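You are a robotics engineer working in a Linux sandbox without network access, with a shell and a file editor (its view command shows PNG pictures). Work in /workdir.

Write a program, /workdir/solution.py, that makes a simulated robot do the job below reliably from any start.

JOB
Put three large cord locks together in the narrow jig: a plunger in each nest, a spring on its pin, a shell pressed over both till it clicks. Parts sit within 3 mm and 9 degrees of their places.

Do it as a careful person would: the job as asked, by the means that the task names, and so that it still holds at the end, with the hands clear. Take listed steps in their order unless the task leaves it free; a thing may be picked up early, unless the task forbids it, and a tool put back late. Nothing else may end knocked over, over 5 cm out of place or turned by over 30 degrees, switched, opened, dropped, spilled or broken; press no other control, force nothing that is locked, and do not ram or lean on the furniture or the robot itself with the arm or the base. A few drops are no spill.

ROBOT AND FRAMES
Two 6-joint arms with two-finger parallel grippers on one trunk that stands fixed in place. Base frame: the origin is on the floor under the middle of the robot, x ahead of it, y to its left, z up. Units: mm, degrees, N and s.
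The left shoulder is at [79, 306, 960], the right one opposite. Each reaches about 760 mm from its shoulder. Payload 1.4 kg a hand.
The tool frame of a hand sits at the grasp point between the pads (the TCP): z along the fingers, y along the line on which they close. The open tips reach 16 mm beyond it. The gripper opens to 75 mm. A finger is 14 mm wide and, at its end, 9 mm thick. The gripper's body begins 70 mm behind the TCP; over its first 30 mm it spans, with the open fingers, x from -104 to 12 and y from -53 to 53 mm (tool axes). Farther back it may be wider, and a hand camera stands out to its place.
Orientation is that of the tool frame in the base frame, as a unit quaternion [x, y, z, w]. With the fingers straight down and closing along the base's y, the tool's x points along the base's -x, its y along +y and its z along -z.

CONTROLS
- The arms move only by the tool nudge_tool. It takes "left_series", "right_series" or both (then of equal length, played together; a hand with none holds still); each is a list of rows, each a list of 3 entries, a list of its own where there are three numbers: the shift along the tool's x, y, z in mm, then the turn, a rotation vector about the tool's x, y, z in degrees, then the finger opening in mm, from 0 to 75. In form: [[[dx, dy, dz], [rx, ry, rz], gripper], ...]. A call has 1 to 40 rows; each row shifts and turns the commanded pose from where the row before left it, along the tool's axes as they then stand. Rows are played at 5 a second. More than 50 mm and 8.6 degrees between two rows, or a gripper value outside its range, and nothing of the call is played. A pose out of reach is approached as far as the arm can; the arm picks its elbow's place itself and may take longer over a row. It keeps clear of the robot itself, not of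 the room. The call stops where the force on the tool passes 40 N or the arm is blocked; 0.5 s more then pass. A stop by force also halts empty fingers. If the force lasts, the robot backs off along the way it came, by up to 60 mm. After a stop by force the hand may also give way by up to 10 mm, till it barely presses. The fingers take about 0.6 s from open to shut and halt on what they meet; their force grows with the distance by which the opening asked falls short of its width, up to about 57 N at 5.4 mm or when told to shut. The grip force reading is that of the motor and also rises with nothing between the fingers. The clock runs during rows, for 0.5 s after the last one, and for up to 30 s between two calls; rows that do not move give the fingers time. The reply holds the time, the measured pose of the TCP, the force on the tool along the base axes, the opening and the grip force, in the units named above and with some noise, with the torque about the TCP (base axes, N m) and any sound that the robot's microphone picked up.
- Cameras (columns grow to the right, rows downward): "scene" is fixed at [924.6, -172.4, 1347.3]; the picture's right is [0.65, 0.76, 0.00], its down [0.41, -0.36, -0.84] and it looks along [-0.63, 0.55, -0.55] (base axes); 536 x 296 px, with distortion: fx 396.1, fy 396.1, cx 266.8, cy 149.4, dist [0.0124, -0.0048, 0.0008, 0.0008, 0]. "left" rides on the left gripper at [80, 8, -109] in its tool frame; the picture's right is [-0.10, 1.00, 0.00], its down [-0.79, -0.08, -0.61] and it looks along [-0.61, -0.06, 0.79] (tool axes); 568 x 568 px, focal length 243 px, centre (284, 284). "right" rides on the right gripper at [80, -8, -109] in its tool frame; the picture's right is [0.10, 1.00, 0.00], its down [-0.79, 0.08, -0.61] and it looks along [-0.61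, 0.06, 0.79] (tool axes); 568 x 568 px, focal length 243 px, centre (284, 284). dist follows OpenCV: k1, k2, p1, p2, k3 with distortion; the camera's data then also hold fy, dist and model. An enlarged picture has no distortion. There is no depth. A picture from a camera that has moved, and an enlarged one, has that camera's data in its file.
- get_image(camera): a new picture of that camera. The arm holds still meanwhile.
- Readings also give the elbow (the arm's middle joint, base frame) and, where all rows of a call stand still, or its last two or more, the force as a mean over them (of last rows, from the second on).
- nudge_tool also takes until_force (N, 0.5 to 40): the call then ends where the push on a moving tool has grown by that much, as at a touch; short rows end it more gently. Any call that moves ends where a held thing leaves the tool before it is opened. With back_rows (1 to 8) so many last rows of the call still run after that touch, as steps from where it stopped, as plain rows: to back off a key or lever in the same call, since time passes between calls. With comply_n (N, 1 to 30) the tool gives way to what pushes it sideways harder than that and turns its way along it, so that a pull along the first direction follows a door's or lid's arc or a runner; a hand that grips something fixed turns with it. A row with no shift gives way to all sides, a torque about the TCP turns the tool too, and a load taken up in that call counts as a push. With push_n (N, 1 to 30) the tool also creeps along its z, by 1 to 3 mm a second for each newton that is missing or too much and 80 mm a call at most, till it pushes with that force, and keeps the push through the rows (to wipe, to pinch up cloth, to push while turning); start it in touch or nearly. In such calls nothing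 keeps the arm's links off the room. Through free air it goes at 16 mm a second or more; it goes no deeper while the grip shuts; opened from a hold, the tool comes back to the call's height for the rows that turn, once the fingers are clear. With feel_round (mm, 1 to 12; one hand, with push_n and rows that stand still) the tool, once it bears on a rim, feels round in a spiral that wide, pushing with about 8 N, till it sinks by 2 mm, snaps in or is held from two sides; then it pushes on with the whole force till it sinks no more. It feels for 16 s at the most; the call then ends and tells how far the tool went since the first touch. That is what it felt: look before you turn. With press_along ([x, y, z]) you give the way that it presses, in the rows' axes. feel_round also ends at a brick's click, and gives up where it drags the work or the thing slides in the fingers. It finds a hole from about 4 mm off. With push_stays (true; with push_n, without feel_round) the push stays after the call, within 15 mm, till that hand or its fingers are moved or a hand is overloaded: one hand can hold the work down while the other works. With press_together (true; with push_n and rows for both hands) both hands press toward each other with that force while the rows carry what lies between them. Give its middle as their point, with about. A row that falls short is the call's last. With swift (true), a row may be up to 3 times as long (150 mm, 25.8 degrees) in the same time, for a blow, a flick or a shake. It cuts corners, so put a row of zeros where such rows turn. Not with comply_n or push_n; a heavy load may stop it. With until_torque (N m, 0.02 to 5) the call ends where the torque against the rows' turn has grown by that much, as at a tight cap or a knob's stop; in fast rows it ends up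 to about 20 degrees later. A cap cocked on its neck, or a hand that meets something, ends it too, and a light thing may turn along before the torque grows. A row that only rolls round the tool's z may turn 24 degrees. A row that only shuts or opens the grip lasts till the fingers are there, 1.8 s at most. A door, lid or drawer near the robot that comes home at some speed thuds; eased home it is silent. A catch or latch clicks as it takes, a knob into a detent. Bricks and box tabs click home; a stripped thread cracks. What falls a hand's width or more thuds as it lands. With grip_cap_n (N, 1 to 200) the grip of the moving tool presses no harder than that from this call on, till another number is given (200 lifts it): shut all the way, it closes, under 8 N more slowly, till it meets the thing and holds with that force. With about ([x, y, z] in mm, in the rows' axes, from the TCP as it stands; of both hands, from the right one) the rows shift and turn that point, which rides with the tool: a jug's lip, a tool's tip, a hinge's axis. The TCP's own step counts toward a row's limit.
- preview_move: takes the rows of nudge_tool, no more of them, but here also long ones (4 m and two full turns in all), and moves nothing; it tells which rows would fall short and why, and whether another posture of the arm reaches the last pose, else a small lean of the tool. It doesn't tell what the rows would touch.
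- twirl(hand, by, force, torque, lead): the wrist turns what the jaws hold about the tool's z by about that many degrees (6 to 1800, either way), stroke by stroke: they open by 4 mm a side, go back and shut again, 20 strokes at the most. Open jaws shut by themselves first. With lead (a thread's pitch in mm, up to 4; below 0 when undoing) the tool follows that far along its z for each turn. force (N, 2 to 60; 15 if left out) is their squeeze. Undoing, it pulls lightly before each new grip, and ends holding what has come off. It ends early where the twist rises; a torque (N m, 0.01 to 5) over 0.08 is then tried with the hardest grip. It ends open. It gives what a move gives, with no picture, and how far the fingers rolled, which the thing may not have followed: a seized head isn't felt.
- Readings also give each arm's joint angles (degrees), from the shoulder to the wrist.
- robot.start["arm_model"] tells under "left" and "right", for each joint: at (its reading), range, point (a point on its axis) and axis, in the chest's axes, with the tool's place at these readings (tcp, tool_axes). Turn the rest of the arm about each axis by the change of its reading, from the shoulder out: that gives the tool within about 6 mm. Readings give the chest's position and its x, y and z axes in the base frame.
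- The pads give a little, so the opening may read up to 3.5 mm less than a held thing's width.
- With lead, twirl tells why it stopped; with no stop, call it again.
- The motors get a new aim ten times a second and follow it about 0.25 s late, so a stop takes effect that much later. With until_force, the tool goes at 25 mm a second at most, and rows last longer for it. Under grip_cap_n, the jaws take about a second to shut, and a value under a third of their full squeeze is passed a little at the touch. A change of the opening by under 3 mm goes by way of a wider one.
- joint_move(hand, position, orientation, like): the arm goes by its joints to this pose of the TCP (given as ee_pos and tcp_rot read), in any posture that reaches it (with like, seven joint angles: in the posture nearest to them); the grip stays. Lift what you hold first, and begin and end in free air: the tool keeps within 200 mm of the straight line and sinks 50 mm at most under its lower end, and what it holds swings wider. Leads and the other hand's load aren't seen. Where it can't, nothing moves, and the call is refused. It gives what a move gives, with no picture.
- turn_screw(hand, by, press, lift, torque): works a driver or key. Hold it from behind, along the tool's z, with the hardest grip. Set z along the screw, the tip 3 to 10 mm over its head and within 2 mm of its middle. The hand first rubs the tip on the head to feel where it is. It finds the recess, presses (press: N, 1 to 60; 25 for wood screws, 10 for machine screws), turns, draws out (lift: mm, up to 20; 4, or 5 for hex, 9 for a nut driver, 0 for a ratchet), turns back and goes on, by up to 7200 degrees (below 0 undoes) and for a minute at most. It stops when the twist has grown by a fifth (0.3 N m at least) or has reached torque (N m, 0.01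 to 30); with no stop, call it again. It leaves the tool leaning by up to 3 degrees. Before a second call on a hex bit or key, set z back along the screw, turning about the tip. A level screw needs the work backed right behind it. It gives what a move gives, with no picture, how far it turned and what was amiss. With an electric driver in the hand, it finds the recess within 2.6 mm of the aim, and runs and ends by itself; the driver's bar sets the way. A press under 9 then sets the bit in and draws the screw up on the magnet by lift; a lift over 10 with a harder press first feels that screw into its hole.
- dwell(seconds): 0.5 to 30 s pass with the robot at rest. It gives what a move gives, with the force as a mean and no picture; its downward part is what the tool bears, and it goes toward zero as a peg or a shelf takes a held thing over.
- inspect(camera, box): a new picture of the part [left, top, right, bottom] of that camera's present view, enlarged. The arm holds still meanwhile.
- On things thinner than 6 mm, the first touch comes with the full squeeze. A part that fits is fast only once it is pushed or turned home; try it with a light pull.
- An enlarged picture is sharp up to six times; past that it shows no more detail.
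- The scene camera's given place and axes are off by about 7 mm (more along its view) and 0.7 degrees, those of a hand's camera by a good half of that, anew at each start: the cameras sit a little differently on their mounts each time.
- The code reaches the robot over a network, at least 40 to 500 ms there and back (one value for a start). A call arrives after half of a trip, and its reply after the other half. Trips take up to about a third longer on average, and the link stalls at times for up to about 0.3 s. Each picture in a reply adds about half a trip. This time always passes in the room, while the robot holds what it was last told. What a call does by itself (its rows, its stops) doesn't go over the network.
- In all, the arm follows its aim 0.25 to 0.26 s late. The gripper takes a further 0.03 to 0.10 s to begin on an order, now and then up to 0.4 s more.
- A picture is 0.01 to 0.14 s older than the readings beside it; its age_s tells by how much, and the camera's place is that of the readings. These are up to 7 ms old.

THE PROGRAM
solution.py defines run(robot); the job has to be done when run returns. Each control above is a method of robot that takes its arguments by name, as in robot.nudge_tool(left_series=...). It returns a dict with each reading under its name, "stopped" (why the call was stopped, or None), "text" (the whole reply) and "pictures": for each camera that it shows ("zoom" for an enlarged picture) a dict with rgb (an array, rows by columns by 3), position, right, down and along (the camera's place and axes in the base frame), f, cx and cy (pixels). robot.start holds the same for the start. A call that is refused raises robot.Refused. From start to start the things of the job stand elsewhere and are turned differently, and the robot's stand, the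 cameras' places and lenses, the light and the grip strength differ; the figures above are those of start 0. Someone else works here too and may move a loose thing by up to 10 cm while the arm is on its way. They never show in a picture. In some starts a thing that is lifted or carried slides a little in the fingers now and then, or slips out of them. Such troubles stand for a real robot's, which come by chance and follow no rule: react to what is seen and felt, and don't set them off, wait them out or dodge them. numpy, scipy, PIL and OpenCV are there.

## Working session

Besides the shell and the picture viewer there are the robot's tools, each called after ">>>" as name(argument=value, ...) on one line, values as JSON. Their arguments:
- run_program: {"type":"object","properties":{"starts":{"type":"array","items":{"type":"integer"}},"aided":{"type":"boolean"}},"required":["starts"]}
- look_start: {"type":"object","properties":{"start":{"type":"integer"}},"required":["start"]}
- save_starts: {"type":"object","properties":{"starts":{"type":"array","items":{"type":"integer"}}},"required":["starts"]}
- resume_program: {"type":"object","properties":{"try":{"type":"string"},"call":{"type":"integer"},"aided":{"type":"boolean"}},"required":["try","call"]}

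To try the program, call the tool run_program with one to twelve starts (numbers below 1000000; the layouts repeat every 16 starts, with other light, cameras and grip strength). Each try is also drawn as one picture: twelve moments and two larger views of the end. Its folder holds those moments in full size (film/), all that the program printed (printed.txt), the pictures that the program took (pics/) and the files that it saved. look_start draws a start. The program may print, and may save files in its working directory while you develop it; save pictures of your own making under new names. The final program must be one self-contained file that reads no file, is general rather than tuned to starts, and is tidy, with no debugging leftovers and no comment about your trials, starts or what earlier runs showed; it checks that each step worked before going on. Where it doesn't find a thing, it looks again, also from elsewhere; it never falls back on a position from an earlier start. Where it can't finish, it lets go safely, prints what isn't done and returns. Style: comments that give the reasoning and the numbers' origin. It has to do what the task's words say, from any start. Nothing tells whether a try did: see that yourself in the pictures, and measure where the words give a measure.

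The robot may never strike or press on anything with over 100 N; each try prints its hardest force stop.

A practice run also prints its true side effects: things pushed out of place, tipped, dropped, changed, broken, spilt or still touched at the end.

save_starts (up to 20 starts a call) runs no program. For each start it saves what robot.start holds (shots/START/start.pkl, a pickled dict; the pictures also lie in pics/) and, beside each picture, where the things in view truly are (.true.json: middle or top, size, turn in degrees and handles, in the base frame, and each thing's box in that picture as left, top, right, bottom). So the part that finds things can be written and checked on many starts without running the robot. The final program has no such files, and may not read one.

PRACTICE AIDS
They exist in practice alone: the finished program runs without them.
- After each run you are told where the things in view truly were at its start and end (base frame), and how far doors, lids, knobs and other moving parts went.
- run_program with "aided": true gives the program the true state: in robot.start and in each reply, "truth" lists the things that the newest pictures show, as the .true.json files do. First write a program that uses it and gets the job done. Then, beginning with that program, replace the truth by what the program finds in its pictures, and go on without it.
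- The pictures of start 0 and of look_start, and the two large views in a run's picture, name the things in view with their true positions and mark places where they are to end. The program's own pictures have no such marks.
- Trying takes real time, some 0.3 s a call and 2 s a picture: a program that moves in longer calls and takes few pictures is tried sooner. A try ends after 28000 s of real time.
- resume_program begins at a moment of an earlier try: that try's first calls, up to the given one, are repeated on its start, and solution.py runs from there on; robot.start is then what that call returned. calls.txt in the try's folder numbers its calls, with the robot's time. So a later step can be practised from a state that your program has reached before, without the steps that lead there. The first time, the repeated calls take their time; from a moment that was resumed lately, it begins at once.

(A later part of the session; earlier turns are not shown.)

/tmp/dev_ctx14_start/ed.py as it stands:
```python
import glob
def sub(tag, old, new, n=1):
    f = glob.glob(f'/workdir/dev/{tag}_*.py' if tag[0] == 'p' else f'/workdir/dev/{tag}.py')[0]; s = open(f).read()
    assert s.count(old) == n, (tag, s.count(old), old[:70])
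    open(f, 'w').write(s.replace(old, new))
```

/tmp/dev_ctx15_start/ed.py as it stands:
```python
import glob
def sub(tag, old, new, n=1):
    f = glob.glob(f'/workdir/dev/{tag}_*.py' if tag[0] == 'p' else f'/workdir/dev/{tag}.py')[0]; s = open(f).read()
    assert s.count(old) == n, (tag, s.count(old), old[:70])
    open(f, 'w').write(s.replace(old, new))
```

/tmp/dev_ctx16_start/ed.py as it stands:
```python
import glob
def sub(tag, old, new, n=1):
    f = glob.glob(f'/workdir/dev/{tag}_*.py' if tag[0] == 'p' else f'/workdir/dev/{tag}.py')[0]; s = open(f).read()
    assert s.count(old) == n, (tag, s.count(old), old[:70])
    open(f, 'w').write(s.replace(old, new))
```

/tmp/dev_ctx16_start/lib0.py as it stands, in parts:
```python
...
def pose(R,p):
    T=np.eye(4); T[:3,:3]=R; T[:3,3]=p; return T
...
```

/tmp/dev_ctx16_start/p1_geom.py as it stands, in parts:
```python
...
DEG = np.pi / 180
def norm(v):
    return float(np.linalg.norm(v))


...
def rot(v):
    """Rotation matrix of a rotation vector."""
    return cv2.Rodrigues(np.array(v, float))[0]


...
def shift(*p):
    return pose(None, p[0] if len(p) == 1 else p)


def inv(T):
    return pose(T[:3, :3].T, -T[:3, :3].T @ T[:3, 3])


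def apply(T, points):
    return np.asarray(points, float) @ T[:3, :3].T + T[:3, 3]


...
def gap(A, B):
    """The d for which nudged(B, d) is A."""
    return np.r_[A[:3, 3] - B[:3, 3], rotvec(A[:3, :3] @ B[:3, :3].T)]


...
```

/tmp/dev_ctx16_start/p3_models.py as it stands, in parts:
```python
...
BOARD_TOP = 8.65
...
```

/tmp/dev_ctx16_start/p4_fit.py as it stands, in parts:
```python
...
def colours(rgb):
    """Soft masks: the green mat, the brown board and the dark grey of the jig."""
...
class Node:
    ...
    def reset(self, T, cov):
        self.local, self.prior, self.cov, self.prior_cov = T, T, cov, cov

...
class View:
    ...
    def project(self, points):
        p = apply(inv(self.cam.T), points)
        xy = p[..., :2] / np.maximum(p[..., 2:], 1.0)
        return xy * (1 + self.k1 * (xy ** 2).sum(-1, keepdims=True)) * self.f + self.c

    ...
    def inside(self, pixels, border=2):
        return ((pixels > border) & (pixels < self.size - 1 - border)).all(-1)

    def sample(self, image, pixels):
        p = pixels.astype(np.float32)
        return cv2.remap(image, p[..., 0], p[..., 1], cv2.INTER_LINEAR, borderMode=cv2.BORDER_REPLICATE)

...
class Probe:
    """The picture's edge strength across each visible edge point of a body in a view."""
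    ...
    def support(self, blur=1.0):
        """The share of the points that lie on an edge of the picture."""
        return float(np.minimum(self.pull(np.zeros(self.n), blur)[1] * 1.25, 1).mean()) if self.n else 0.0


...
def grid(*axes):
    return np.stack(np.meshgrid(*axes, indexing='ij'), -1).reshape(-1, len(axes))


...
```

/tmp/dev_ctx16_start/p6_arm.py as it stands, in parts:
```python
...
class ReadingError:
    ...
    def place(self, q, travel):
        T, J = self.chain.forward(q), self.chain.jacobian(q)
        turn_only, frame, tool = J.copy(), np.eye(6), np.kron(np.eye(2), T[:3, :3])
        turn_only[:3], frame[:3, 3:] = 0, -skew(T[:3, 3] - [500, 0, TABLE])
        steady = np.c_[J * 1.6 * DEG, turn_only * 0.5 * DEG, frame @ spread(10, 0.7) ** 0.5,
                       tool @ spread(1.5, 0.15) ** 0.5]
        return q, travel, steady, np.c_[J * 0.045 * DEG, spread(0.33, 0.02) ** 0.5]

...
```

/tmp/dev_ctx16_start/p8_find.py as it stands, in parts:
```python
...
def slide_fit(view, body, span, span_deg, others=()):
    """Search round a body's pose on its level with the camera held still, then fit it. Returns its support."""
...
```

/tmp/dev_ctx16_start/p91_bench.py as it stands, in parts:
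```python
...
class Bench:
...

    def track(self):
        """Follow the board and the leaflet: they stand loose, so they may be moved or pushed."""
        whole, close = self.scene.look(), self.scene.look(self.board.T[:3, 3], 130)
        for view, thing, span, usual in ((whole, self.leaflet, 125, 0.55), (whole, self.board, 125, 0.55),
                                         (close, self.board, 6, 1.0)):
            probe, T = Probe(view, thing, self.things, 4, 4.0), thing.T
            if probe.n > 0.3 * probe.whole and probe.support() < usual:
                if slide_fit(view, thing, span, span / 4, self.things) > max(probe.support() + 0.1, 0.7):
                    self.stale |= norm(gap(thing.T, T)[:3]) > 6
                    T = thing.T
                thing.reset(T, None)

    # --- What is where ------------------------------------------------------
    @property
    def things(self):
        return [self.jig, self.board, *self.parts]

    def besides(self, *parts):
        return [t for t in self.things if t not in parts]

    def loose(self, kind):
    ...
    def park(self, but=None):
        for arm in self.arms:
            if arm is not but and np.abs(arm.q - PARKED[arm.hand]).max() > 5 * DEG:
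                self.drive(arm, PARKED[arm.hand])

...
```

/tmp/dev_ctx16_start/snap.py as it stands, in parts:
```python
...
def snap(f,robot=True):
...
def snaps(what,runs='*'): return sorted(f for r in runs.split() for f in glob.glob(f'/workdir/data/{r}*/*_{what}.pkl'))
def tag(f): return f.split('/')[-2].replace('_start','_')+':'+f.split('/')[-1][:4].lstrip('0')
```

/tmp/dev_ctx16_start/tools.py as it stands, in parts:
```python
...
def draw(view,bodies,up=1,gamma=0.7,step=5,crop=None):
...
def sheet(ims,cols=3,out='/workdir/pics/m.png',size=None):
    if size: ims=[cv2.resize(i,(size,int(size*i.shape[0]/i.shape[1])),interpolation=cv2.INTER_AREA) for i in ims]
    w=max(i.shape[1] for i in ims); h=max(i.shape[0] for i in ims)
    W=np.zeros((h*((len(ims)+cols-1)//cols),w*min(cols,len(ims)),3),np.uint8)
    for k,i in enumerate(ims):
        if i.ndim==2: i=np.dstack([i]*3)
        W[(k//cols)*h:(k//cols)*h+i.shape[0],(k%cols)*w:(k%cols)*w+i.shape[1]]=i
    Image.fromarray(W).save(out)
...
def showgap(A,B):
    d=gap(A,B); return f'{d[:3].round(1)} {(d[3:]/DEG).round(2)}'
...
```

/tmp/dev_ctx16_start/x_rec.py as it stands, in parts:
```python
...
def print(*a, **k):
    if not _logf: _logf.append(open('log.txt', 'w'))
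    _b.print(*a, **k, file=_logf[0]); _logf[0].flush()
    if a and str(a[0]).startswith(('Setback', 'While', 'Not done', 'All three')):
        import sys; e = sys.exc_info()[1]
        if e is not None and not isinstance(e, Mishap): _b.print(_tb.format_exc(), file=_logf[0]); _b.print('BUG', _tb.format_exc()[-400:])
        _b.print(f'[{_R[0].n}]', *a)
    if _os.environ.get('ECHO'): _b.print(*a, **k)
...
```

```bash
cd /workdir/dev; cat > /tmp/edit1.py <<'EOF'
from ed import sub
old = open('p91_bench.py').read()
a = old.index('    def track(self):'); b = old.index('    # --- What is where')
sub('p91', old[a:b], '''    def bare(self, view):
        """The share of the board's outline in which the mat shows. Nothing that may hide the board is green."""
        uv = view.project(apply(self.board.T, grid(np.arange(-108, 109, 4), np.arange(-62, 63, 4), [BOARD_TOP])))
        return float((view.sample(colours(view.rgb)[0], uv[None]) * view.inside(uv)).mean())

    def refit(self, view, thing, span, usual):
        """If a thing has less than the usual support, search so many mm round it for a clearly better place."""
        probe, T = Probe(view, thing, self.things, 4, 4.0), thing.T
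        if probe.n > 0.3 * probe.whole and probe.support() < usual:
            if (slide_fit(view, thing, span, span / 4, self.things) > max(probe.support() + 0.1, 0.7)
                    and (thing is not self.board or self.bare(view) < 0.02)):
                self.stale |= norm(gap(thing.T, T)[:3]) > 6
                T = thing.T
            thing.reset(T, None)

    def track(self):
        """Follow the board and the leaflet: they stand loose, so they may be moved or pushed."""
        whole, close = self.scene.look(), self.scene.look(self.board.T[:3, 3], 130)
        self.refit(whole, self.leaflet, 125, 0.75)
        # By their edges the jig's nests can pass for the board's holders, so a long move must show in colour.
        if self.bare(whole) > 0.02:
            self.stale = True
            self.refit(whole, self.board, 125, 0.9)
        self.refit(close, self.board, 6, 0.9)

''')
EOF
PYTHONPATH=. python /tmp/edit1.py; cat env.py | head -30
cat > w10.py <<'EOF'
from snap import *
import sys, random
part=int(sys.argv[1]); rng=np.random.default_rng(part); random.seed(part)
fs=[f for f in snaps('confirm')+snaps('review') if '027' not in f]
fs=sorted([f for f in fs if '039' in f][:4]) if part==0 else sorted(random.sample([f for f in fs if '039' not in f],14))
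true=None
for f in fs:
    job,a,k=snap(f); B=job.bench
    if 'review' in f: B.park()
    whole, close = B.scene.look(), B.scene.look(B.board.T[:3, 3], 130)
    class S: 
        def look(s,*a): return close if a else whole
    B.scene=S(); T0,L0=B.board.T,B.leaflet.T
    if part==0: true=T0 if true is None else true
    else: true=T0
    for trial in range(1 if part==0 else 3):
        d=np.zeros(3); yaw=0
        if trial:
            r=rng.choice([4,8,15,30,60,100]); an=rng.uniform(np.pi*0.9,2.1*np.pi); d=r*np.array([np.cos(an),np.sin(an),0]); yaw=rng.uniform(-1,1)*min(r/3,20)
        B.board.reset(T0@pose(rot(Z*yaw*DEG),d) if trial!=2 else T0,None); B.leaflet.reset(L0@pose(rot(Z*yaw*DEG),d) if trial==2 else L0,None); B.stale=False
        t=time.process_time(); B.track()
        print(tag(f),f[-11:-4],['none','board','leaf'][trial],d.round(),round(yaw),'-> board',showgap(B.board.T,true),'leaf',showgap(B.leaflet.T,L0),B.stale,f'cpu {time.process_time()-t:.1f}',flush=True)
EOF
(OMP_NUM_THREADS=1 timeout 250 python w10.py 0; OMP_NUM_THREADS=1 timeout 200 python w10.py 2) > /tmp/o0.txt 2>&1 & OMP_NUM_THREADS=1 timeout 250 python w10.py 1 > /tmp/o1.txt 2>&1; wait; cat /tmp/o0.txt /tmp/o1.txt | sed 's/  */ /g'
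```

```text
import glob as _g
for _f in sorted(_g.glob('/workdir/dev/p[0-9]*_*.py'))+['/workdir/dev/tools.py']:
    exec(compile(open(_f).read(),_f,'exec'))
029_44:399 confirm none [0. 0. 0.] 0 -> board [0. 0. 0.] [0. 0. 0.] leaf [0. 0. 0.] [0. 0. 0.] False cpu 0.1
039_35:30 confirm none [0. 0. 0.] 0 -> board [ -24.8 -142.4 -0. ] [-0. 0. 44.62] leaf [0. 0. 0.] [0. 0. 0.] False cpu 0.5
039_35:52 confirm none [0. 0. 0.] 0 -> board [ 36. -81.9 -0. ] [-0. 0. 40.72] leaf [0. 0. 0.] [0. 0. 0.] True cpu 8.4
039_35:77 confirm none [0. 0. 0.] 0 -> board [ -24.3 -143.8 -0. ] [-0. 0. 44.12] leaf [0. 0. 0.] [0. 0. 0.] True cpu 8.5
028_20:149 _review none [0. 0. 0.] 0 -> board [0. 0. 0.] [0. 0. 0.] leaf [0. 0. 0.] [0. 0. 0.] False cpu 0.1
028_20:149 _review board [-69. -73. 0.] 13 -> board [-0.1 -1.2 -0. ] [-0. 0. -0.32] leaf [0. 0. 0.] [0. 0. 0.] True cpu 9.8
028_20:149 _review leaf [-8. -0. 0.] 1 -> board [0. 0. 0.] [0. 0. 0.] leaf [-4.5 6.6 -0. ] [-0. 0. 0.53] False cpu 0.0
028_20:304 confirm none [0. 0. 0.] 0 -> board [0. 0. 0.] [0. 0. 0.] leaf [0. 0. 0.] [0. 0. 0.] False cpu 0.5
028_20:304 confirm board [-55. -23. 0.] -18 -> board [-0.3 -1.7 -0. ] [ 0. -0. 0.32] leaf [0. 0. 0.] [0. 0. 0.] True cpu 9.8
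028_20:304 confirm leaf [-45. -40. 0.] 6 -> board [0. 0. 0.] [0. 0. 0.] leaf [-0.7 1.5 -0. ] [-0. 0. -0.19] True cpu 7.4
028_20:436 confirm none [0. 0. 0.] 0 -> board [0. 0. 0.] [0. 0. 0.] leaf [0. 0. 0.] [0. 0. 0.] False cpu 0.0
028_20:436 confirm board [-8. -2. 0.] 0 -> board [-0.1 -1.2 -0. ] [ 0. -0. -0.31] leaf [0. 0. 0.] [0. 0. 0.] True cpu 10.2
028_20:436 confirm leaf [ 18. -24. 0.] -2 -> board [0. 0. 0.] [0. 0. 0.] leaf [ 77.4 -123.4 0. ] [ 0. -0. -0.22] True cpu 7.7
028_20:440 confirm none [0. 0. 0.] 0 -> board [0. 0. 0.] [0. 0. 0.] leaf [0. 0. 0.] [0. 0. 0.] False cpu 0.0
028_20:440 confirm board [8. 2. 0.] 1 -> board [ 0.2 -0. 0. ] [0. 0. 0.04] leaf [0. 0. 0.] [0. 0. 0.] True cpu 0.4
028_20:440 confirm leaf [-12. -28. 0.] -6 -> board [0. 0. 0.] [0. 0. 0.] leaf [ 77.2 -123.1 -0. ] [ 0. -0. -0.24] True cpu 7.5
028_22:174 confirm none [0. 0. 0.] 0 -> board [0. 0. 0.] [0. 0. 0.] leaf [0. 0. 0.] [0. 0. 0.] False cpu 0.0
028_22:174 confirm board [ 0. -8. 0.] 2 -> board [-0.2 -1.3 0. ] [ 0. -0. 0.2] leaf [0. 0. 0.] [0. 0. 0.] True cpu 10.1
028_22:174 confirm leaf [13. -8. 0.] -2 -> board [0. 0. 0.] [0. 0. 0.] leaf [ 5.2 -14.1 -0. ] [-0. 0. -1.82] False cpu 0.0
029_37:235 confirm none [0. 0. 0.] 0 -> board [0. 0. 0.] [0. 0. 0.] leaf [0. 0. 0.] [0. 0. 0.] False cpu 0.0
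029_37:235 confirm board [-11. -99. 0.] 8 -> board [-0.1 -0.8 -0. ] [-0. 0. 0.45] leaf [0. 0. 0.] [0. 0. 0.] True cpu 9.2
029_37:235 confirm leaf [-100. -9. 0.] -16 -> board [0. 0. 0.] [0. 0. 0.] leaf [ 0.1 -0.1 -0. ] [ 0. -0. 0.01] True cpu 5.4
029_37:296 _review none [0. 0. 0.] 0 -> board [0. 0. 0.] [0. 0. 0.] leaf [0. 0. 0.] [0. 0. 0.] False cpu 0.0
029_37:296 _review board [ 99. -12. 0.] 7 -> board [-0.1 -0.9 0. ] [-0. 0. 0.37] leaf [0. 0. 0.] [0. 0. 0.] True cpu 8.9
029_37:296 _review leaf [ 8. -2. 0.] 1 -> board [0. 0. 0.] [0. 0. 0.] leaf [ 4.2 -6.8 0. ] [-0. 0. 0.77] False cpu 0.0
029_37:475 _review none [0. 0. 0.] 0 -> board [0. 0. 0.] [0. 0. 0.] leaf [0. 0. 0.] [0. 0. 0.] False cpu 0.0
029_37:475 _review board [ 1. -15. 0.] 1 -> board [ 0. -0.6 0. ] [ 0. -0. 0.49] leaf [0. 0. 0.] [0. 0. 0.] True cpu 8.9
029_37:475 _review leaf [15. -3. 0.] -1 -> board [0. 0. 0.] [0. 0. 0.] leaf [ 8.6 -12.3 0. ] [ 0. -0. -0.62] False cpu 0.0
029_37:506 _review none [0. 0. 0.] 0 -> board [0. 0. 0.] [0. 0. 0.] leaf [0. 0. 0.] [0. 0. 0.] False cpu 0.0
029_37:506 _review board [ 6. -14. 0.] 3 -> board [ 0.1 -0.8 0. ] [-0. 0. 0.2] leaf [0. 0. 0.] [0. 0. 0.] True cpu 8.7
029_37:506 _review leaf [ -1. -100. 0.] 8 -> board [0. 0. 0.] [0. 0. 0.] leaf [ 0. -0.2 0. ] [0. 0. 0.01] True cpu 6.7
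029_37:521 _review none [0. 0. 0.] 0 -> board [0. 0. 0.] [0. 0. 0.] leaf [0. 0. 0.] [0. 0. 0.] False cpu 0.0
029_37:521 _review board [ 3. -30. 0.] -6 -> board [-0. -0.7 0. ] [ 0. -0. 0.3] leaf [0. 0. 0.] [0. 0. 0.] True cpu 8.6
029_37:521 _review leaf [-15. -1. 0.] -5 -> board [0. 0. 0.] [0. 0. 0.] leaf [-11.5 9.6 -0. ] [ 0. -0. -4.61] False cpu 0.0
029_37:536 _review none [0. 0. 0.] 0 -> board [0. 0. 0.] [0. 0. 0.] leaf [0. 0. 0.] [0. 0. 0.] False cpu 0.0
029_37:536 _review board [ -5. -30. 0.] 8 -> board [-0.1 -1.1 -0. ] [-0. 0. 0.02] leaf [0. 0. 0.] [0. 0. 0.] True cpu 8.8
029_37:536 _review leaf [ 57. -18. 0.] -5 -> board [0. 0. 0.] [0. 0. 0.] leaf [ 0.1 -0.1 0. ] [0. 0. 0.02] True cpu 6.6
029_44:346 confirm none [0. 0. 0.] 0 -> board [0. 0. 0.] [0. 0. 0.] leaf [0. 0. 0.] [0. 0. 0.] False cpu 0.4
029_44:346 confirm board [ 20. -56. 0.] 11 -> board [-1.2 0.4 -0. ] [-0. 0. -0.27] leaf [0. 0. 0.] [0. 0. 0.] True cpu 7.7
029_44:346 confirm leaf [-34. -94. 0.] -12 -> board [0. 0. 0.] [0. 0. 0.] leaf [ 0. 0. -0.] [-0. -0. 0.] True cpu 6.4
037_34:66 confirm none [0. 0. 0.] 0 -> board [0. 0. 0.] [0. 0. 0.] leaf [0. 0. 0.] [0. 0. 0.] False cpu 0.0
037_34:66 confirm board [-93. -36. 0.] 4 -> board [ 0.2 -0.3 -0. ] [0. 0. 0.01] leaf [0. 0. 0.] [0. 0. 0.] True cpu 4.9
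037_34:66 confirm leaf [-8. -1. 0.] -3 -> board [0. 0. 0.] [0. 0. 0.] leaf [-5.2 6. -0. ] [ 0. -0. -2.56] False cpu 0.0
038_47:11 _review none [0. 0. 0.] 0 -> board [0. 0. 0.] [0. 0. 0.] leaf [0. 0. 0.] [0. 0. 0.] False cpu 0.2
028_20:346 confirm none [0. 0. 0.] 0 -> board [0. 0. 0.] [0. 0. 0.] leaf [0. 0. 0.] [0. 0. 0.] False cpu 0.1
028_20:346 confirm board [15. 2. 0.] -4 -> board [-0.7 -1.8 0. ] [ 0. -0. 0.64] leaf [0. 0. 0.] [0. 0. 0.] True cpu 9.4
028_20:346 confirm leaf [30. 4. 0.] -4 -> board [0. 0. 0.] [0. 0. 0.] leaf [ 77.5 -123.5 0. ] [ 0. -0. -0.17] True cpu 7.9
028_20:664 confirm none [0. 0. 0.] 0 -> board [0. 0. 0.] [0. 0. 0.] leaf [0. 0. 0.] [0. 0. 0.] False cpu 0.4
028_20:664 confirm board [ 94. -33. 0.] -4 -> board [-0.3 -0.4 0. ] [ 0. -0. -0.18] leaf [0. 0. 0.] [0. 0. 0.] True cpu 11.5
028_20:664 confirm leaf [ 3. -15. 0.] -5 -> board [0. 0. 0.] [0. 0. 0.] leaf [ 77.3 -123.3 0. ] [ 0. -0. -0.24] True cpu 8.0
028_22:11 _review none [0. 0. 0.] 0 -> board [0. 0. 0.] [0. 0. 0.] leaf [0. 0. 0.] [0. 0. 0.] False cpu 0.0
028_22:11 _review board [ 14. -99. 0.] -7 -> board [ 0. -1.1 0. ] [-0. 0. 0.2] leaf [0. 0. 0.] [0. 0. 0.] True cpu 10.0
028_22:11 _review leaf [ 53. -28. 0.] -8 -> board [0. 0. 0.] [0. 0. 0.] leaf [-0. 0.1 -0. ] [ 0. 0. -0.01] True cpu 7.6
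028_22:62 confirm none [0. 0. 0.] 0 -> board [0. 0. 0.] [0. 0. 0.] leaf [0. 0. 0.] [0. 0. 0.] False cpu 0.0
028_22:62 confirm board [-4. -1. 0.] 0 -> board [0.3 0. 0. ] [ 0. 0. -0.08] leaf [0. 0. 0.] [0. 0. 0.] False cpu 0.5
028_22:62 confirm leaf [-13. -7. 0.] -2 -> board [0. 0. 0.] [0. 0. 0.] leaf [-14.6 3.4 0. ] [-0. 0. -2.38] False cpu 0.0
028_22:504 confirm none [0. 0. 0.] 0 -> board [0. 0. 0.] [0. 0. 0.] leaf [0. 0. 0.] [0. 0. 0.] False cpu 0.0
028_22:504 confirm board [-3. -3. 0.] 0 -> board [ 0.3 -0. 0. ] [ 0. 0. -0.03] leaf [0. 0. 0.] [0. 0. 0.] False cpu 0.5
028_22:504 confirm leaf [58. 14. 0.] 18 -> board [0. 0. 0.] [0. 0. 0.] leaf [ 0.1 -0.2 -0. ] [ 0. -0. 0.04] True cpu 8.2
029_37:11 _review none [0. 0. 0.] 0 -> board [0. 0. 0.] [0. 0. 0.] leaf [0. 0. 0.] [0. 0. 0.] False cpu 0.0
029_37:11 _review board [ 1. -4. 0.] -1 -> board [0.2 0. 0. ] [0. 0. 0.] leaf [0. 0. 0.] [0. 0. 0.] False cpu 0.4
029_37:11 _review leaf [-57. -17. 0.] 19 -> board [0. 0. 0.] [0. 0. 0.] leaf [ 0. 0. -0.] [0. 0. 0.02] True cpu 6.0
029_37:281 _review none [0. 0. 0.] 0 -> board [0. 0. 0.] [0. 0. 0.] leaf [0. 0. 0.] [0. 0. 0.] False cpu 0.0
029_37:281 _review board [-15. -2. 0.] 1 -> board [ 0. -0.8 -0. ] [ 0. -0. 0.23] leaf [0. 0. 0.] [0. 0. 0.] True cpu 8.3
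029_37:281 _review leaf [ 26. -15. 0.] 2 -> board [0. 0. 0.] [0. 0. 0.] leaf [ 0.1 -0.1 0. ] [0. 0. 0.03] True cpu 6.6
029_37:506 _review none [0. 0. 0.] 0 -> board [0. 0. 0.] [0. 0. 0.] leaf [0. 0. 0.] [0. 0. 0.] False cpu 0.0
029_37:506 _review board [-59. 10. 0.] 1 -> board [ 0. -0.7 -0. ] [ 0. -0. 0.39] leaf [0. 0. 0.] [0. 0. 0.] True cpu 8.3
029_37:506 _review leaf [-15. -99. 0.] -18 -> board [0. 0. 0.] [0. 0. 0.] leaf [ 0. -0.2 0. ] [ 0. -0. 0.02] True cpu 6.4
029_44:529 confirm none [0. 0. 0.] 0 -> board [0. 0. 0.] [0. 0. 0.] leaf [0. 0. 0.] [0. 0. 0.] False cpu 0.0
029_44:529 confirm board [15. -4. 0.] 1 -> board [-1.7 0.7 0. ] [-0. -0. 0.07] leaf [0. 0. 0.] [0. 0. 0.] True cpu 7.1
029_44:529 confirm leaf [-24. -19. 0.] 7 -> board [0. 0. 0.] [0. 0. 0.] leaf [ 0. -0. -0.] [-0. 0. -0.01] True cpu 6.4
029_44:1018 confirm none [0. 0. 0.] 0 -> board [0. 0. 0.] [0. 0. 0.] leaf [0. 0. 0.] [0. 0. 0.] False cpu 0.0
029_44:1018 confirm board [ 1. -30. 0.] 5 -> board [-1.7 0.8 -0. ] [-0. -0. 0.14] leaf [0. 0. 0.] [0. 0. 0.] True cpu 7.7
029_44:1018 confirm leaf [-29. -7. 0.] 6 -> board [0. 0. 0.] [0. 0. 0.] leaf [ 0. -0. -0.] [-0. 0. -0.] True cpu 6.3
029_44:1127 confirm none [0. 0. 0.] 0 -> board [0. 0. 0.] [0. 0. 0.] leaf [0. 0. 0.] [0. 0. 0.] False cpu 0.0
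029_44:1127 confirm board [ 4. -2. 0.] -1 -> board [-0.2 0.6 0. ] [-0. -0. 0.] leaf [0. 0. 0.] [0. 0. 0.] False cpu 0.4
029_44:1127 confirm leaf [ 55. -25. 0.] -12 -> board [0. 0. 0.] [0. 0. 0.] leaf [ 0. -0. 0.] [-0. -0. -0.] True cpu 5.8
029_44:1271 confirm none [0. 0. 0.] 0 -> board [0. 0. 0.] [0. 0. 0.] leaf [0. 0. 0.] [0. 0. 0.] False cpu 0.4
029_44:1271 confirm board [15. -3. 0.] 4 -> board [-0.4 -0.3 0. ] [ 0. -0. 0.27] leaf [0. 0. 0.] [0. 0. 0.] True cpu 7.5
029_44:1271 confirm leaf [ 4. -1. 0.] 0 -> board [0. 0. 0.] [0. 0. 0.] leaf [-0.1 -4. 0. ] [ 0. -0. -0.07] False cpu 0.3
036_39:90 confirm none [0. 0. 0.] 0 -> board [0. 0. 0.] [0. 0. 0.] leaf [0. 0. 0.] [0. 0. 0.] False cpu 0.0
036_39:90 confirm board [-29. 9. 0.] 3 -> board [-0.7 0.4 -0. ] [ 0. 0. -0.03] leaf [0. 0. 0.] [0. 0. 0.] True cpu 9.1
036_39:90 confirm leaf [ 6. -5. 0.] 2 -> board [0. 0. 0.] [0. 0. 0.] leaf [-5.9 -5.4 -0. ] [ 0. -0. 1.79] False cpu 0.0
037_34:30 confirm none [0. 0. 0.] 0 -> board [0. 0. 0.] [0. 0. 0.] leaf [0. 0. 0.] [0. 0. 0.] False cpu 0.3
037_34:30 confirm board [-88. -48. 0.] 6 -> board [-96.1 27.8 -0. ] [-0. 0. 5.57] leaf [0. 0. 0.] [0. 0. 0.] True cpu 6.4
037_34:30 confirm leaf [ 7. -3. 0.] 2 -> board [0. 0. 0.] [0. 0. 0.] leaf [ 1.5 -7.9 0. ] [-0. 0. 2.47] False cpu 0.4
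```

```bash
cd /workdir/dev; cat > /tmp/edit1.py <<'EOF'
from ed import sub
old = open('p91_bench.py').read()
a = old.index('    def refit(self'); b = old.index('    # --- What is where')
sub('p91', old[a:b], '''    def refit(self, view, thing, span, gain):
        """Search so many mm round a thing for a place where it gains that much support."""
        probe, T = Probe(view, thing, self.things, 4, 4.0), thing.T
        if probe.n > 0.3 * probe.whole and probe.support() + gain < 1:
            support = slide_fit(view, thing, span, span / 4, self.things)
            way = norm(gap(thing.T, T)[:3])
            if (support > max(probe.support() + gain, 0.7) and way < span + 6
                    and (thing is not self.board or self.bare(view) < 0.02)):
                self.stale |= way > 6
                T = thing.T
            thing.reset(T, None)

    def track(self):
        """Follow the board and the leaflet: they stand loose, so they may be pushed, or moved by up to 100 mm."""
        whole = self.scene.look()
        self.refit(whole, self.leaflet, 110, 0.35)
        # By their edges the jig's nests can pass for the board's holders, so a long move must show in colour.
        moved = self.bare(whole) > 0.02
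        if moved:
            self.stale = True
            self.refit(whole, self.board, 110, 0.0)
        self.refit(self.scene.look(self.board.T[:3, 3], 130), self.board, 6, 0.0 if moved else 0.1)

''')
EOF
PYTHONPATH=. python /tmp/edit1.py; sed -i "s/if '039' in f\]/if '039_start' in f]/; s/if '039' not in f\],14/if '039_start' not in f],9/" w10.py
(OMP_NUM_THREADS=1 timeout 250 python w10.py 0; OMP_NUM_THREADS=1 timeout 200 python w10.py 2) > /tmp/o0.txt 2>&1 & OMP_NUM_THREADS=1 timeout 250 python w10.py 1 > /tmp/o1.txt 2>&1; wait; cat /tmp/o0.txt /tmp/o1.txt | sed 's/  */ /g' | grep -v "none.*board \[0. 0. 0.\] \[0. 0. 0.\] leaf \[0. 0. 0.\] \[0. 0. 0.\] False"
```

```text
039_35:52 confirm none [0. 0. 0.] 0 -> board [60.8 60.5 -0. ] [-0. -0. -3.9] leaf [0. 0. 0.] [0. 0. 0.] True cpu 6.6
039_35:77 confirm none [0. 0. 0.] 0 -> board [ 0.4 -0.7 0. ] [ 0. 0. -0.01] leaf [0. 0. 0.] [0. 0. 0.] True cpu 7.1
039_35:86 confirm none [0. 0. 0.] 0 -> board [ 0.4 -0.7 0. ] [ 0. 0. -0.01] leaf [0. 0. 0.] [0. 0. 0.] True cpu 7.3
028_20:304 confirm board [-69. -73. 0.] 13 -> board [ 0.2 -0. -0. ] [0. 0. 0.04] leaf [0. 0. 0.] [0. 0. 0.] True cpu 7.5
028_20:304 confirm leaf [-8. -0. 0.] 1 -> board [0. 0. 0.] [0. 0. 0.] leaf [-4.5 6.6 -0. ] [-0. 0. 0.53] False cpu 0.4
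028_20:436 confirm board [-55. -23. 0.] -18 -> board [ 0.2 -0. -0. ] [ 0. -0. 0.04] leaf [0. 0. 0.] [0. 0. 0.] True cpu 7.8
028_20:436 confirm leaf [-45. -40. 0.] 6 -> board [0. 0. 0.] [0. 0. 0.] leaf [-0.6 1.3 -0. ] [-0. 0. -0.16] True cpu 6.0
028_20:440 confirm board [-8. -2. 0.] 0 -> board [ 0.2 -0. -0. ] [0. 0. 0.04] leaf [0. 0. 0.] [0. 0. 0.] True cpu 8.5
028_20:440 confirm leaf [ 18. -24. 0.] -2 -> board [0. 0. 0.] [0. 0. 0.] leaf [-10.9 -28. 0. ] [ 0. -0. -1.54] False cpu 6.4
029_37:326 _review board [8. 2. 0.] 1 -> board [0.1 0. 0. ] [ 0. 0. -0.] leaf [0. 0. 0.] [0. 0. 0.] True cpu 0.4
029_37:326 _review leaf [-12. -28. 0.] -6 -> board [0. 0. 0.] [0. 0. 0.] leaf [ 0.1 -0.3 0. ] [0. 0. 0.04] True cpu 5.7
029_37:491 _review board [ 0. -8. 0.] 2 -> board [0.1 0. 0. ] [0. 0. 0.02] leaf [0. 0. 0.] [0. 0. 0.] True cpu 7.9
029_37:491 _review leaf [13. -8. 0.] -2 -> board [0. 0. 0.] [0. 0. 0.] leaf [ 4.2 -14.4 0. ] [ 0. -0. -1.82] False cpu 0.0
029_37:521 _review board [-11. -99. 0.] 8 -> board [ 0.1 0. -0. ] [0. 0. 0.01] leaf [0. 0. 0.] [0. 0. 0.] True cpu 8.5
029_37:521 _review leaf [-100. -9. 0.] -16 -> board [0. 0. 0.] [0. 0. 0.] leaf [-0. 0. -0.] [ 0. -0. -0.01] True cpu 4.9
029_44:346 confirm board [ 99. -12. 0.] 7 -> board [-0.2 0.6 0. ] [-0. -0. 0.02] leaf [0. 0. 0.] [0. 0. 0.] True cpu 5.9
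029_44:346 confirm leaf [ 8. -2. 0.] 1 -> board [0. 0. 0.] [0. 0. 0.] leaf [-1.1 -7.9 0. ] [-0. 0. 0.77] False cpu 0.4
037_34:293 _review board [ 1. -15. 0.] 1 -> board [ 0.2 -0.3 0. ] [0. 0. 0.01] leaf [0. 0. 0.] [0. 0. 0.] True cpu 6.5
037_34:293 _review leaf [15. -3. 0.] -1 -> board [0. 0. 0.] [0. 0. 0.] leaf [ 5.8 -13.8 0. ] [ 0. -0. -0.62] False cpu 0.0
038_47:11 _review board [ 6. -14. 0.] 3 -> board [ 0.3 -0.5 0. ] [0. 0. 0.04] leaf [0. 0. 0.] [0. 0. 0.] True cpu 7.3
038_47:11 _review leaf [ -1. -100. 0.] 8 -> board [0. 0. 0.] [0. 0. 0.] leaf [-0.1 0.1 -0. ] [ 0. 0. -0.02] True cpu 6.4
028_20:346 confirm board [15. 2. 0.] -4 -> board [ 0.2 -0.3 0. ] [ 0. -0. 0.24] leaf [0. 0. 0.] [0. 0. 0.] True cpu 8.7
028_20:346 confirm leaf [30. 4. 0.] -4 -> board [0. 0. 0.] [0. 0. 0.] leaf [ 77.4 -123.3 0. ] [ 0. -0. -0.21] True cpu 6.1
028_20:664 confirm board [ 94. -33. 0.] -4 -> board [-0. 0.4 0. ] [0. 0. 0.01] leaf [0. 0. 0.] [0. 0. 0.] True cpu 9.9
028_20:664 confirm leaf [ 3. -15. 0.] -5 -> board [0. 0. 0.] [0. 0. 0.] leaf [-11. -10.2 0. ] [ 0. -0. -4.72] False cpu 0.4
028_20:712 _review board [ 14. -99. 0.] -7 -> board [-0. 0.4 0. ] [0. 0. 0.02] leaf [0. 0. 0.] [0. 0. 0.] True cpu 8.3
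028_20:712 _review leaf [ 53. -28. 0.] -8 -> board [0. 0. 0.] [0. 0. 0.] leaf [ 77.4 -123.3 0. ] [ 0. -0. -0.19] True cpu 5.9
028_22:62 confirm board [-4. -1. 0.] 0 -> board [0.3 0. 0. ] [ 0. 0. -0.08] leaf [0. 0. 0.] [0. 0. 0.] False cpu 0.5
028_22:62 confirm leaf [-13. -7. 0.] -2 -> board [0. 0. 0.] [0. 0. 0.] leaf [-14.6 3.4 0. ] [-0. 0. -2.38] False cpu 0.0
028_22:504 confirm board [-3. -3. 0.] 0 -> board [ 0.3 -0. 0. ] [ 0. 0. -0.03] leaf [0. 0. 0.] [0. 0. 0.] False cpu 0.5
028_22:504 confirm leaf [58. 14. 0.] 18 -> board [0. 0. 0.] [0. 0. 0.] leaf [ 0.1 -0.2 -0. ] [ 0. -0. 0.05] True cpu 6.9
029_37:265 _review board [ 1. -4. 0.] -1 -> board [0.1 0. 0. ] [0. 0. 0.01] leaf [0. 0. 0.] [0. 0. 0.] False cpu 0.4
029_37:265 _review leaf [-57. -17. 0.] 19 -> board [0. 0. 0.] [0. 0. 0.] leaf [ 0.1 -0.3 -0. ] [0. 0. 0.03] True cpu 5.8
029_37:491 _review board [-15. -2. 0.] 1 -> board [ 0.1 0. -0. ] [0. 0. 0.01] leaf [0. 0. 0.] [0. 0. 0.] True cpu 8.0
029_37:491 _review leaf [ 26. -15. 0.] 2 -> board [0. 0. 0.] [0. 0. 0.] leaf [ 8.4 -28.8 0. ] [-0. 0. 2.26] False cpu 0.0
029_44:1184 confirm board [-59. 10. 0.] 1 -> board [-0. 0.7 -0. ] [-0. -0. 0.05] leaf [0. 0. 0.] [0. 0. 0.] True cpu 6.0
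029_44:1184 confirm leaf [-15. -99. 0.] -18 -> board [0. 0. 0.] [0. 0. 0.] leaf [-0.4 0.1 -0. ] [-0. -0. -0.04] True cpu 5.6
036_39:36 confirm board [15. -4. 0.] 1 -> board [-0.3 0.9 0. ] [ 0. -0. 0.1] leaf [0. 0. 0.] [0. 0. 0.] True cpu 8.1
036_39:36 confirm leaf [-24. -19. 0.] 7 -> board [0. 0. 0.] [0. 0. 0.] leaf [-16.5 25.1 0. ] [ 0. -0. 6.8] False cpu 0.0
```

```bash
cd /workdir/dev; cat > w11.py <<'EOF'
from snap import *
f=snaps('review','028_start20')[0]
job,a,k=snap(f); B=job.bench; B.park(); whole=B.scene.look(); L0=B.leaflet.T
print(apply(inv(B.jig.T),L0[:3,3]))
ims=[]
for T in (L0, shift(77.4,-123.3,0)@L0):
    B.leaflet.reset(T,None); p=Probe(whole,B.leaflet,B.things,4,4.0); print(p.n,p.whole,p.support(),apply(inv(B.jig.T),T[:3,3]))
    ims.append(draw(whole,[B.leaflet,B.jig],2,step=3))
sheet(ims,1,size=1000)
EOF
OMP_NUM_THREADS=1 timeout 100 python w11.py; grep -n "def leaflet_shape" -A22 p3_models.py; grep -h "^survey" /workdir/runs/0*/log.txt | cut -c1-140 | sort -k3 | awk '{$2="";print}' | sort -u | head -60
```

```text
[  6.47 213.01   0.  ]
90 116 0.9656132916300191 [  6.47 213.01   0.  ]
79 106 0.9746645287092757 [148.28 180.09  -0.  ]
149:def leaflet_shape():
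150-    """An A3 sheet that leans back by 30 degrees on a stand."""
151-    sheet = [[-210, -96.5, 0], [-210, 55, 264], [210, 55, 264], [210, -96.5, 0], [-210, -96.5, 0]]
152-    return Shape().solid(np.r_[sheet, box(210, 96.5, (0, 0))], edges=False).line(sheet, [0, -0.87, 0.5], 0)
153-
154-
155-def block(x, y, z):
156-    return Shape().solid(box(x, y, z), edges=False)
157-
158-
159-JIG, JIG_PLAIN, BOARD, LEAFLET = jig_shape(), jig_shape(False), board_shape(), leaflet_shape()
160-# The jig is screwed to the bench, so the bench's own things are given in the jig's frame:
161-# the mat, the part of it that belongs to this job, the sideboard and the next work place.
162-MAT = (-700, 280), (-320, 400)
163-WORK = (-310, 280), (-309, 200)
164-SIDEBOARD = (290, 800), (-97, 900), (0, 320)
165-SIDEBOARD_PIECES = ((307, 800), (-82, 900), (0, 296)), ((290, 800), (-97, 900), (296, 320))
166-NEXT_PLACE = (-700, -315), (-320, 100), (0, 45)
167-NEXT_LEAFLET = shift(-487, 192, 0)
168-# The robot's cross bar and mast, in the base frame.
169-CROSS_BAR = (-165, 165), (-430, 430), (785, 850)
170-MAST = (-35, 35), (-35, 35), (850, 1600)
171-
survey  [452. 464. 740.] board [ 1.7 -139.2 -0. ] leaflet [ -8. 144.3 0. ] cpu 11
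survey  [452. 464. 740.] board [ 1.7 -139.2 -0. ] leaflet [ -8. 144.4 0. ] cpu 13
survey  [452. 464. 740.] board [ 1.7 -139.2 -0. ] leaflet [ -8.1 144.4 0. ] cpu 11
survey  [454. 463. 740.] board [ 0.7 -138.6 0. ] leaflet [ -8.4 145.5 0. ] cpu 15
survey  [456. 416. 740.] board [ 16.5 -143.8 0. ] leaflet [-16.6 178. 0. ] cpu 13
survey  [457. 462. 740.] board [ 0.9 -137.9 -0. ] leaflet [ -8.7 145.3 -0. ] cpu 12
survey  [458. 462. 740.] board [ 1.4 -139.1 0. ] leaflet [ -7.7 144.6 0. ] cpu 12
survey  [458. 462. 740.] board [ 1.4 -139.1 0. ] leaflet [ -7.7 144.6 0. ] cpu 13
survey  [464. 414. 740.] board [ 0.4 -138.2 0. ] leaflet [-40.8 159.1 0. ] cpu 13
survey  [538. 103. 740.] board [ 13.9 -122.5 -0. ] leaflet [-17.5 203.6 0. ] cpu 13
survey  [538. 103. 740.] board [ 13.9 -122.5 -0. ] leaflet [-17.6 203.6 0. ] cpu 15
survey  [547. 108. 740.] board [ 14.7 -123.5 0. ] leaflet [-21.6 206.4 0. ] cpu 12
survey  [548. 183. 740.] board [ 0.9 -138.2 -0. ] leaflet [-10. 223.7 0. ] cpu 14
survey  [555. 46. 740.] board [ -0.3 -138. 0. ] leaflet [-21.5 160.4 0. ] cpu 14
survey  [564. -69. 740.] board [ -3.4 -139.9 -0. ] leaflet [ -0.1 192. 0. ] cpu 15
survey  [578. 1. 740.] board [ 0.5 -138. 0. ] leaflet [ 7.4 143.9 0. ] cpu 14
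survey  [583. 148. 740.] board [ 1.4 -139.1 0. ] leaflet [ 10.6 214.4 -0. ] cpu 11
survey  [585. 1. 740.] board [ -0. -138. 0.] leaflet [ 19.8 170.2 0. ] cpu 12
survey  [588. 143. 740.] board [ 0.2 -138.3 0. ] leaflet [ 11. 215.1 0. ] cpu 15
survey  [588. 3. 740.] board [ 1. -138.7 0. ] leaflet [ 7.5 143.5 0. ] cpu 11
survey  [589. 0. 740.] board [ -7.1 -117.9 0. ] leaflet [ 5.9 135.5 0. ] cpu 16
survey  [611. 86. 740.] board [ 0.8 -138.6 0. ] leaflet [ 5.5 232.4 -0. ] cpu 10
survey  [617. 50. 740.] board [ 1.9 -139.1 -0. ] leaflet [ 6.5 213. 0. ] cpu 11
survey  [620. 91. 740.] board [ -0.7 -138.9 0. ] leaflet [ 8.9 231.2 -0. ] cpu 13
survey  [626. 184. 740.] board [ 0.6 -139. 0. ] leaflet [-26.8 229.9 0. ] cpu 14
survey  [647. 77. 740.] board [ 14.7 -112.2 0. ] leaflet [-30.4 216.9 -0. ] cpu 13
survey  [655. 82. 740.] board [ 15.7 -112.4 -0. ] leaflet [-31.7 216. 0. ] cpu 13
survey  [661. 63. 740.] board [ 14.2 -112.1 0. ] leaflet [-28.2 214.7 -0. ] cpu 11
```

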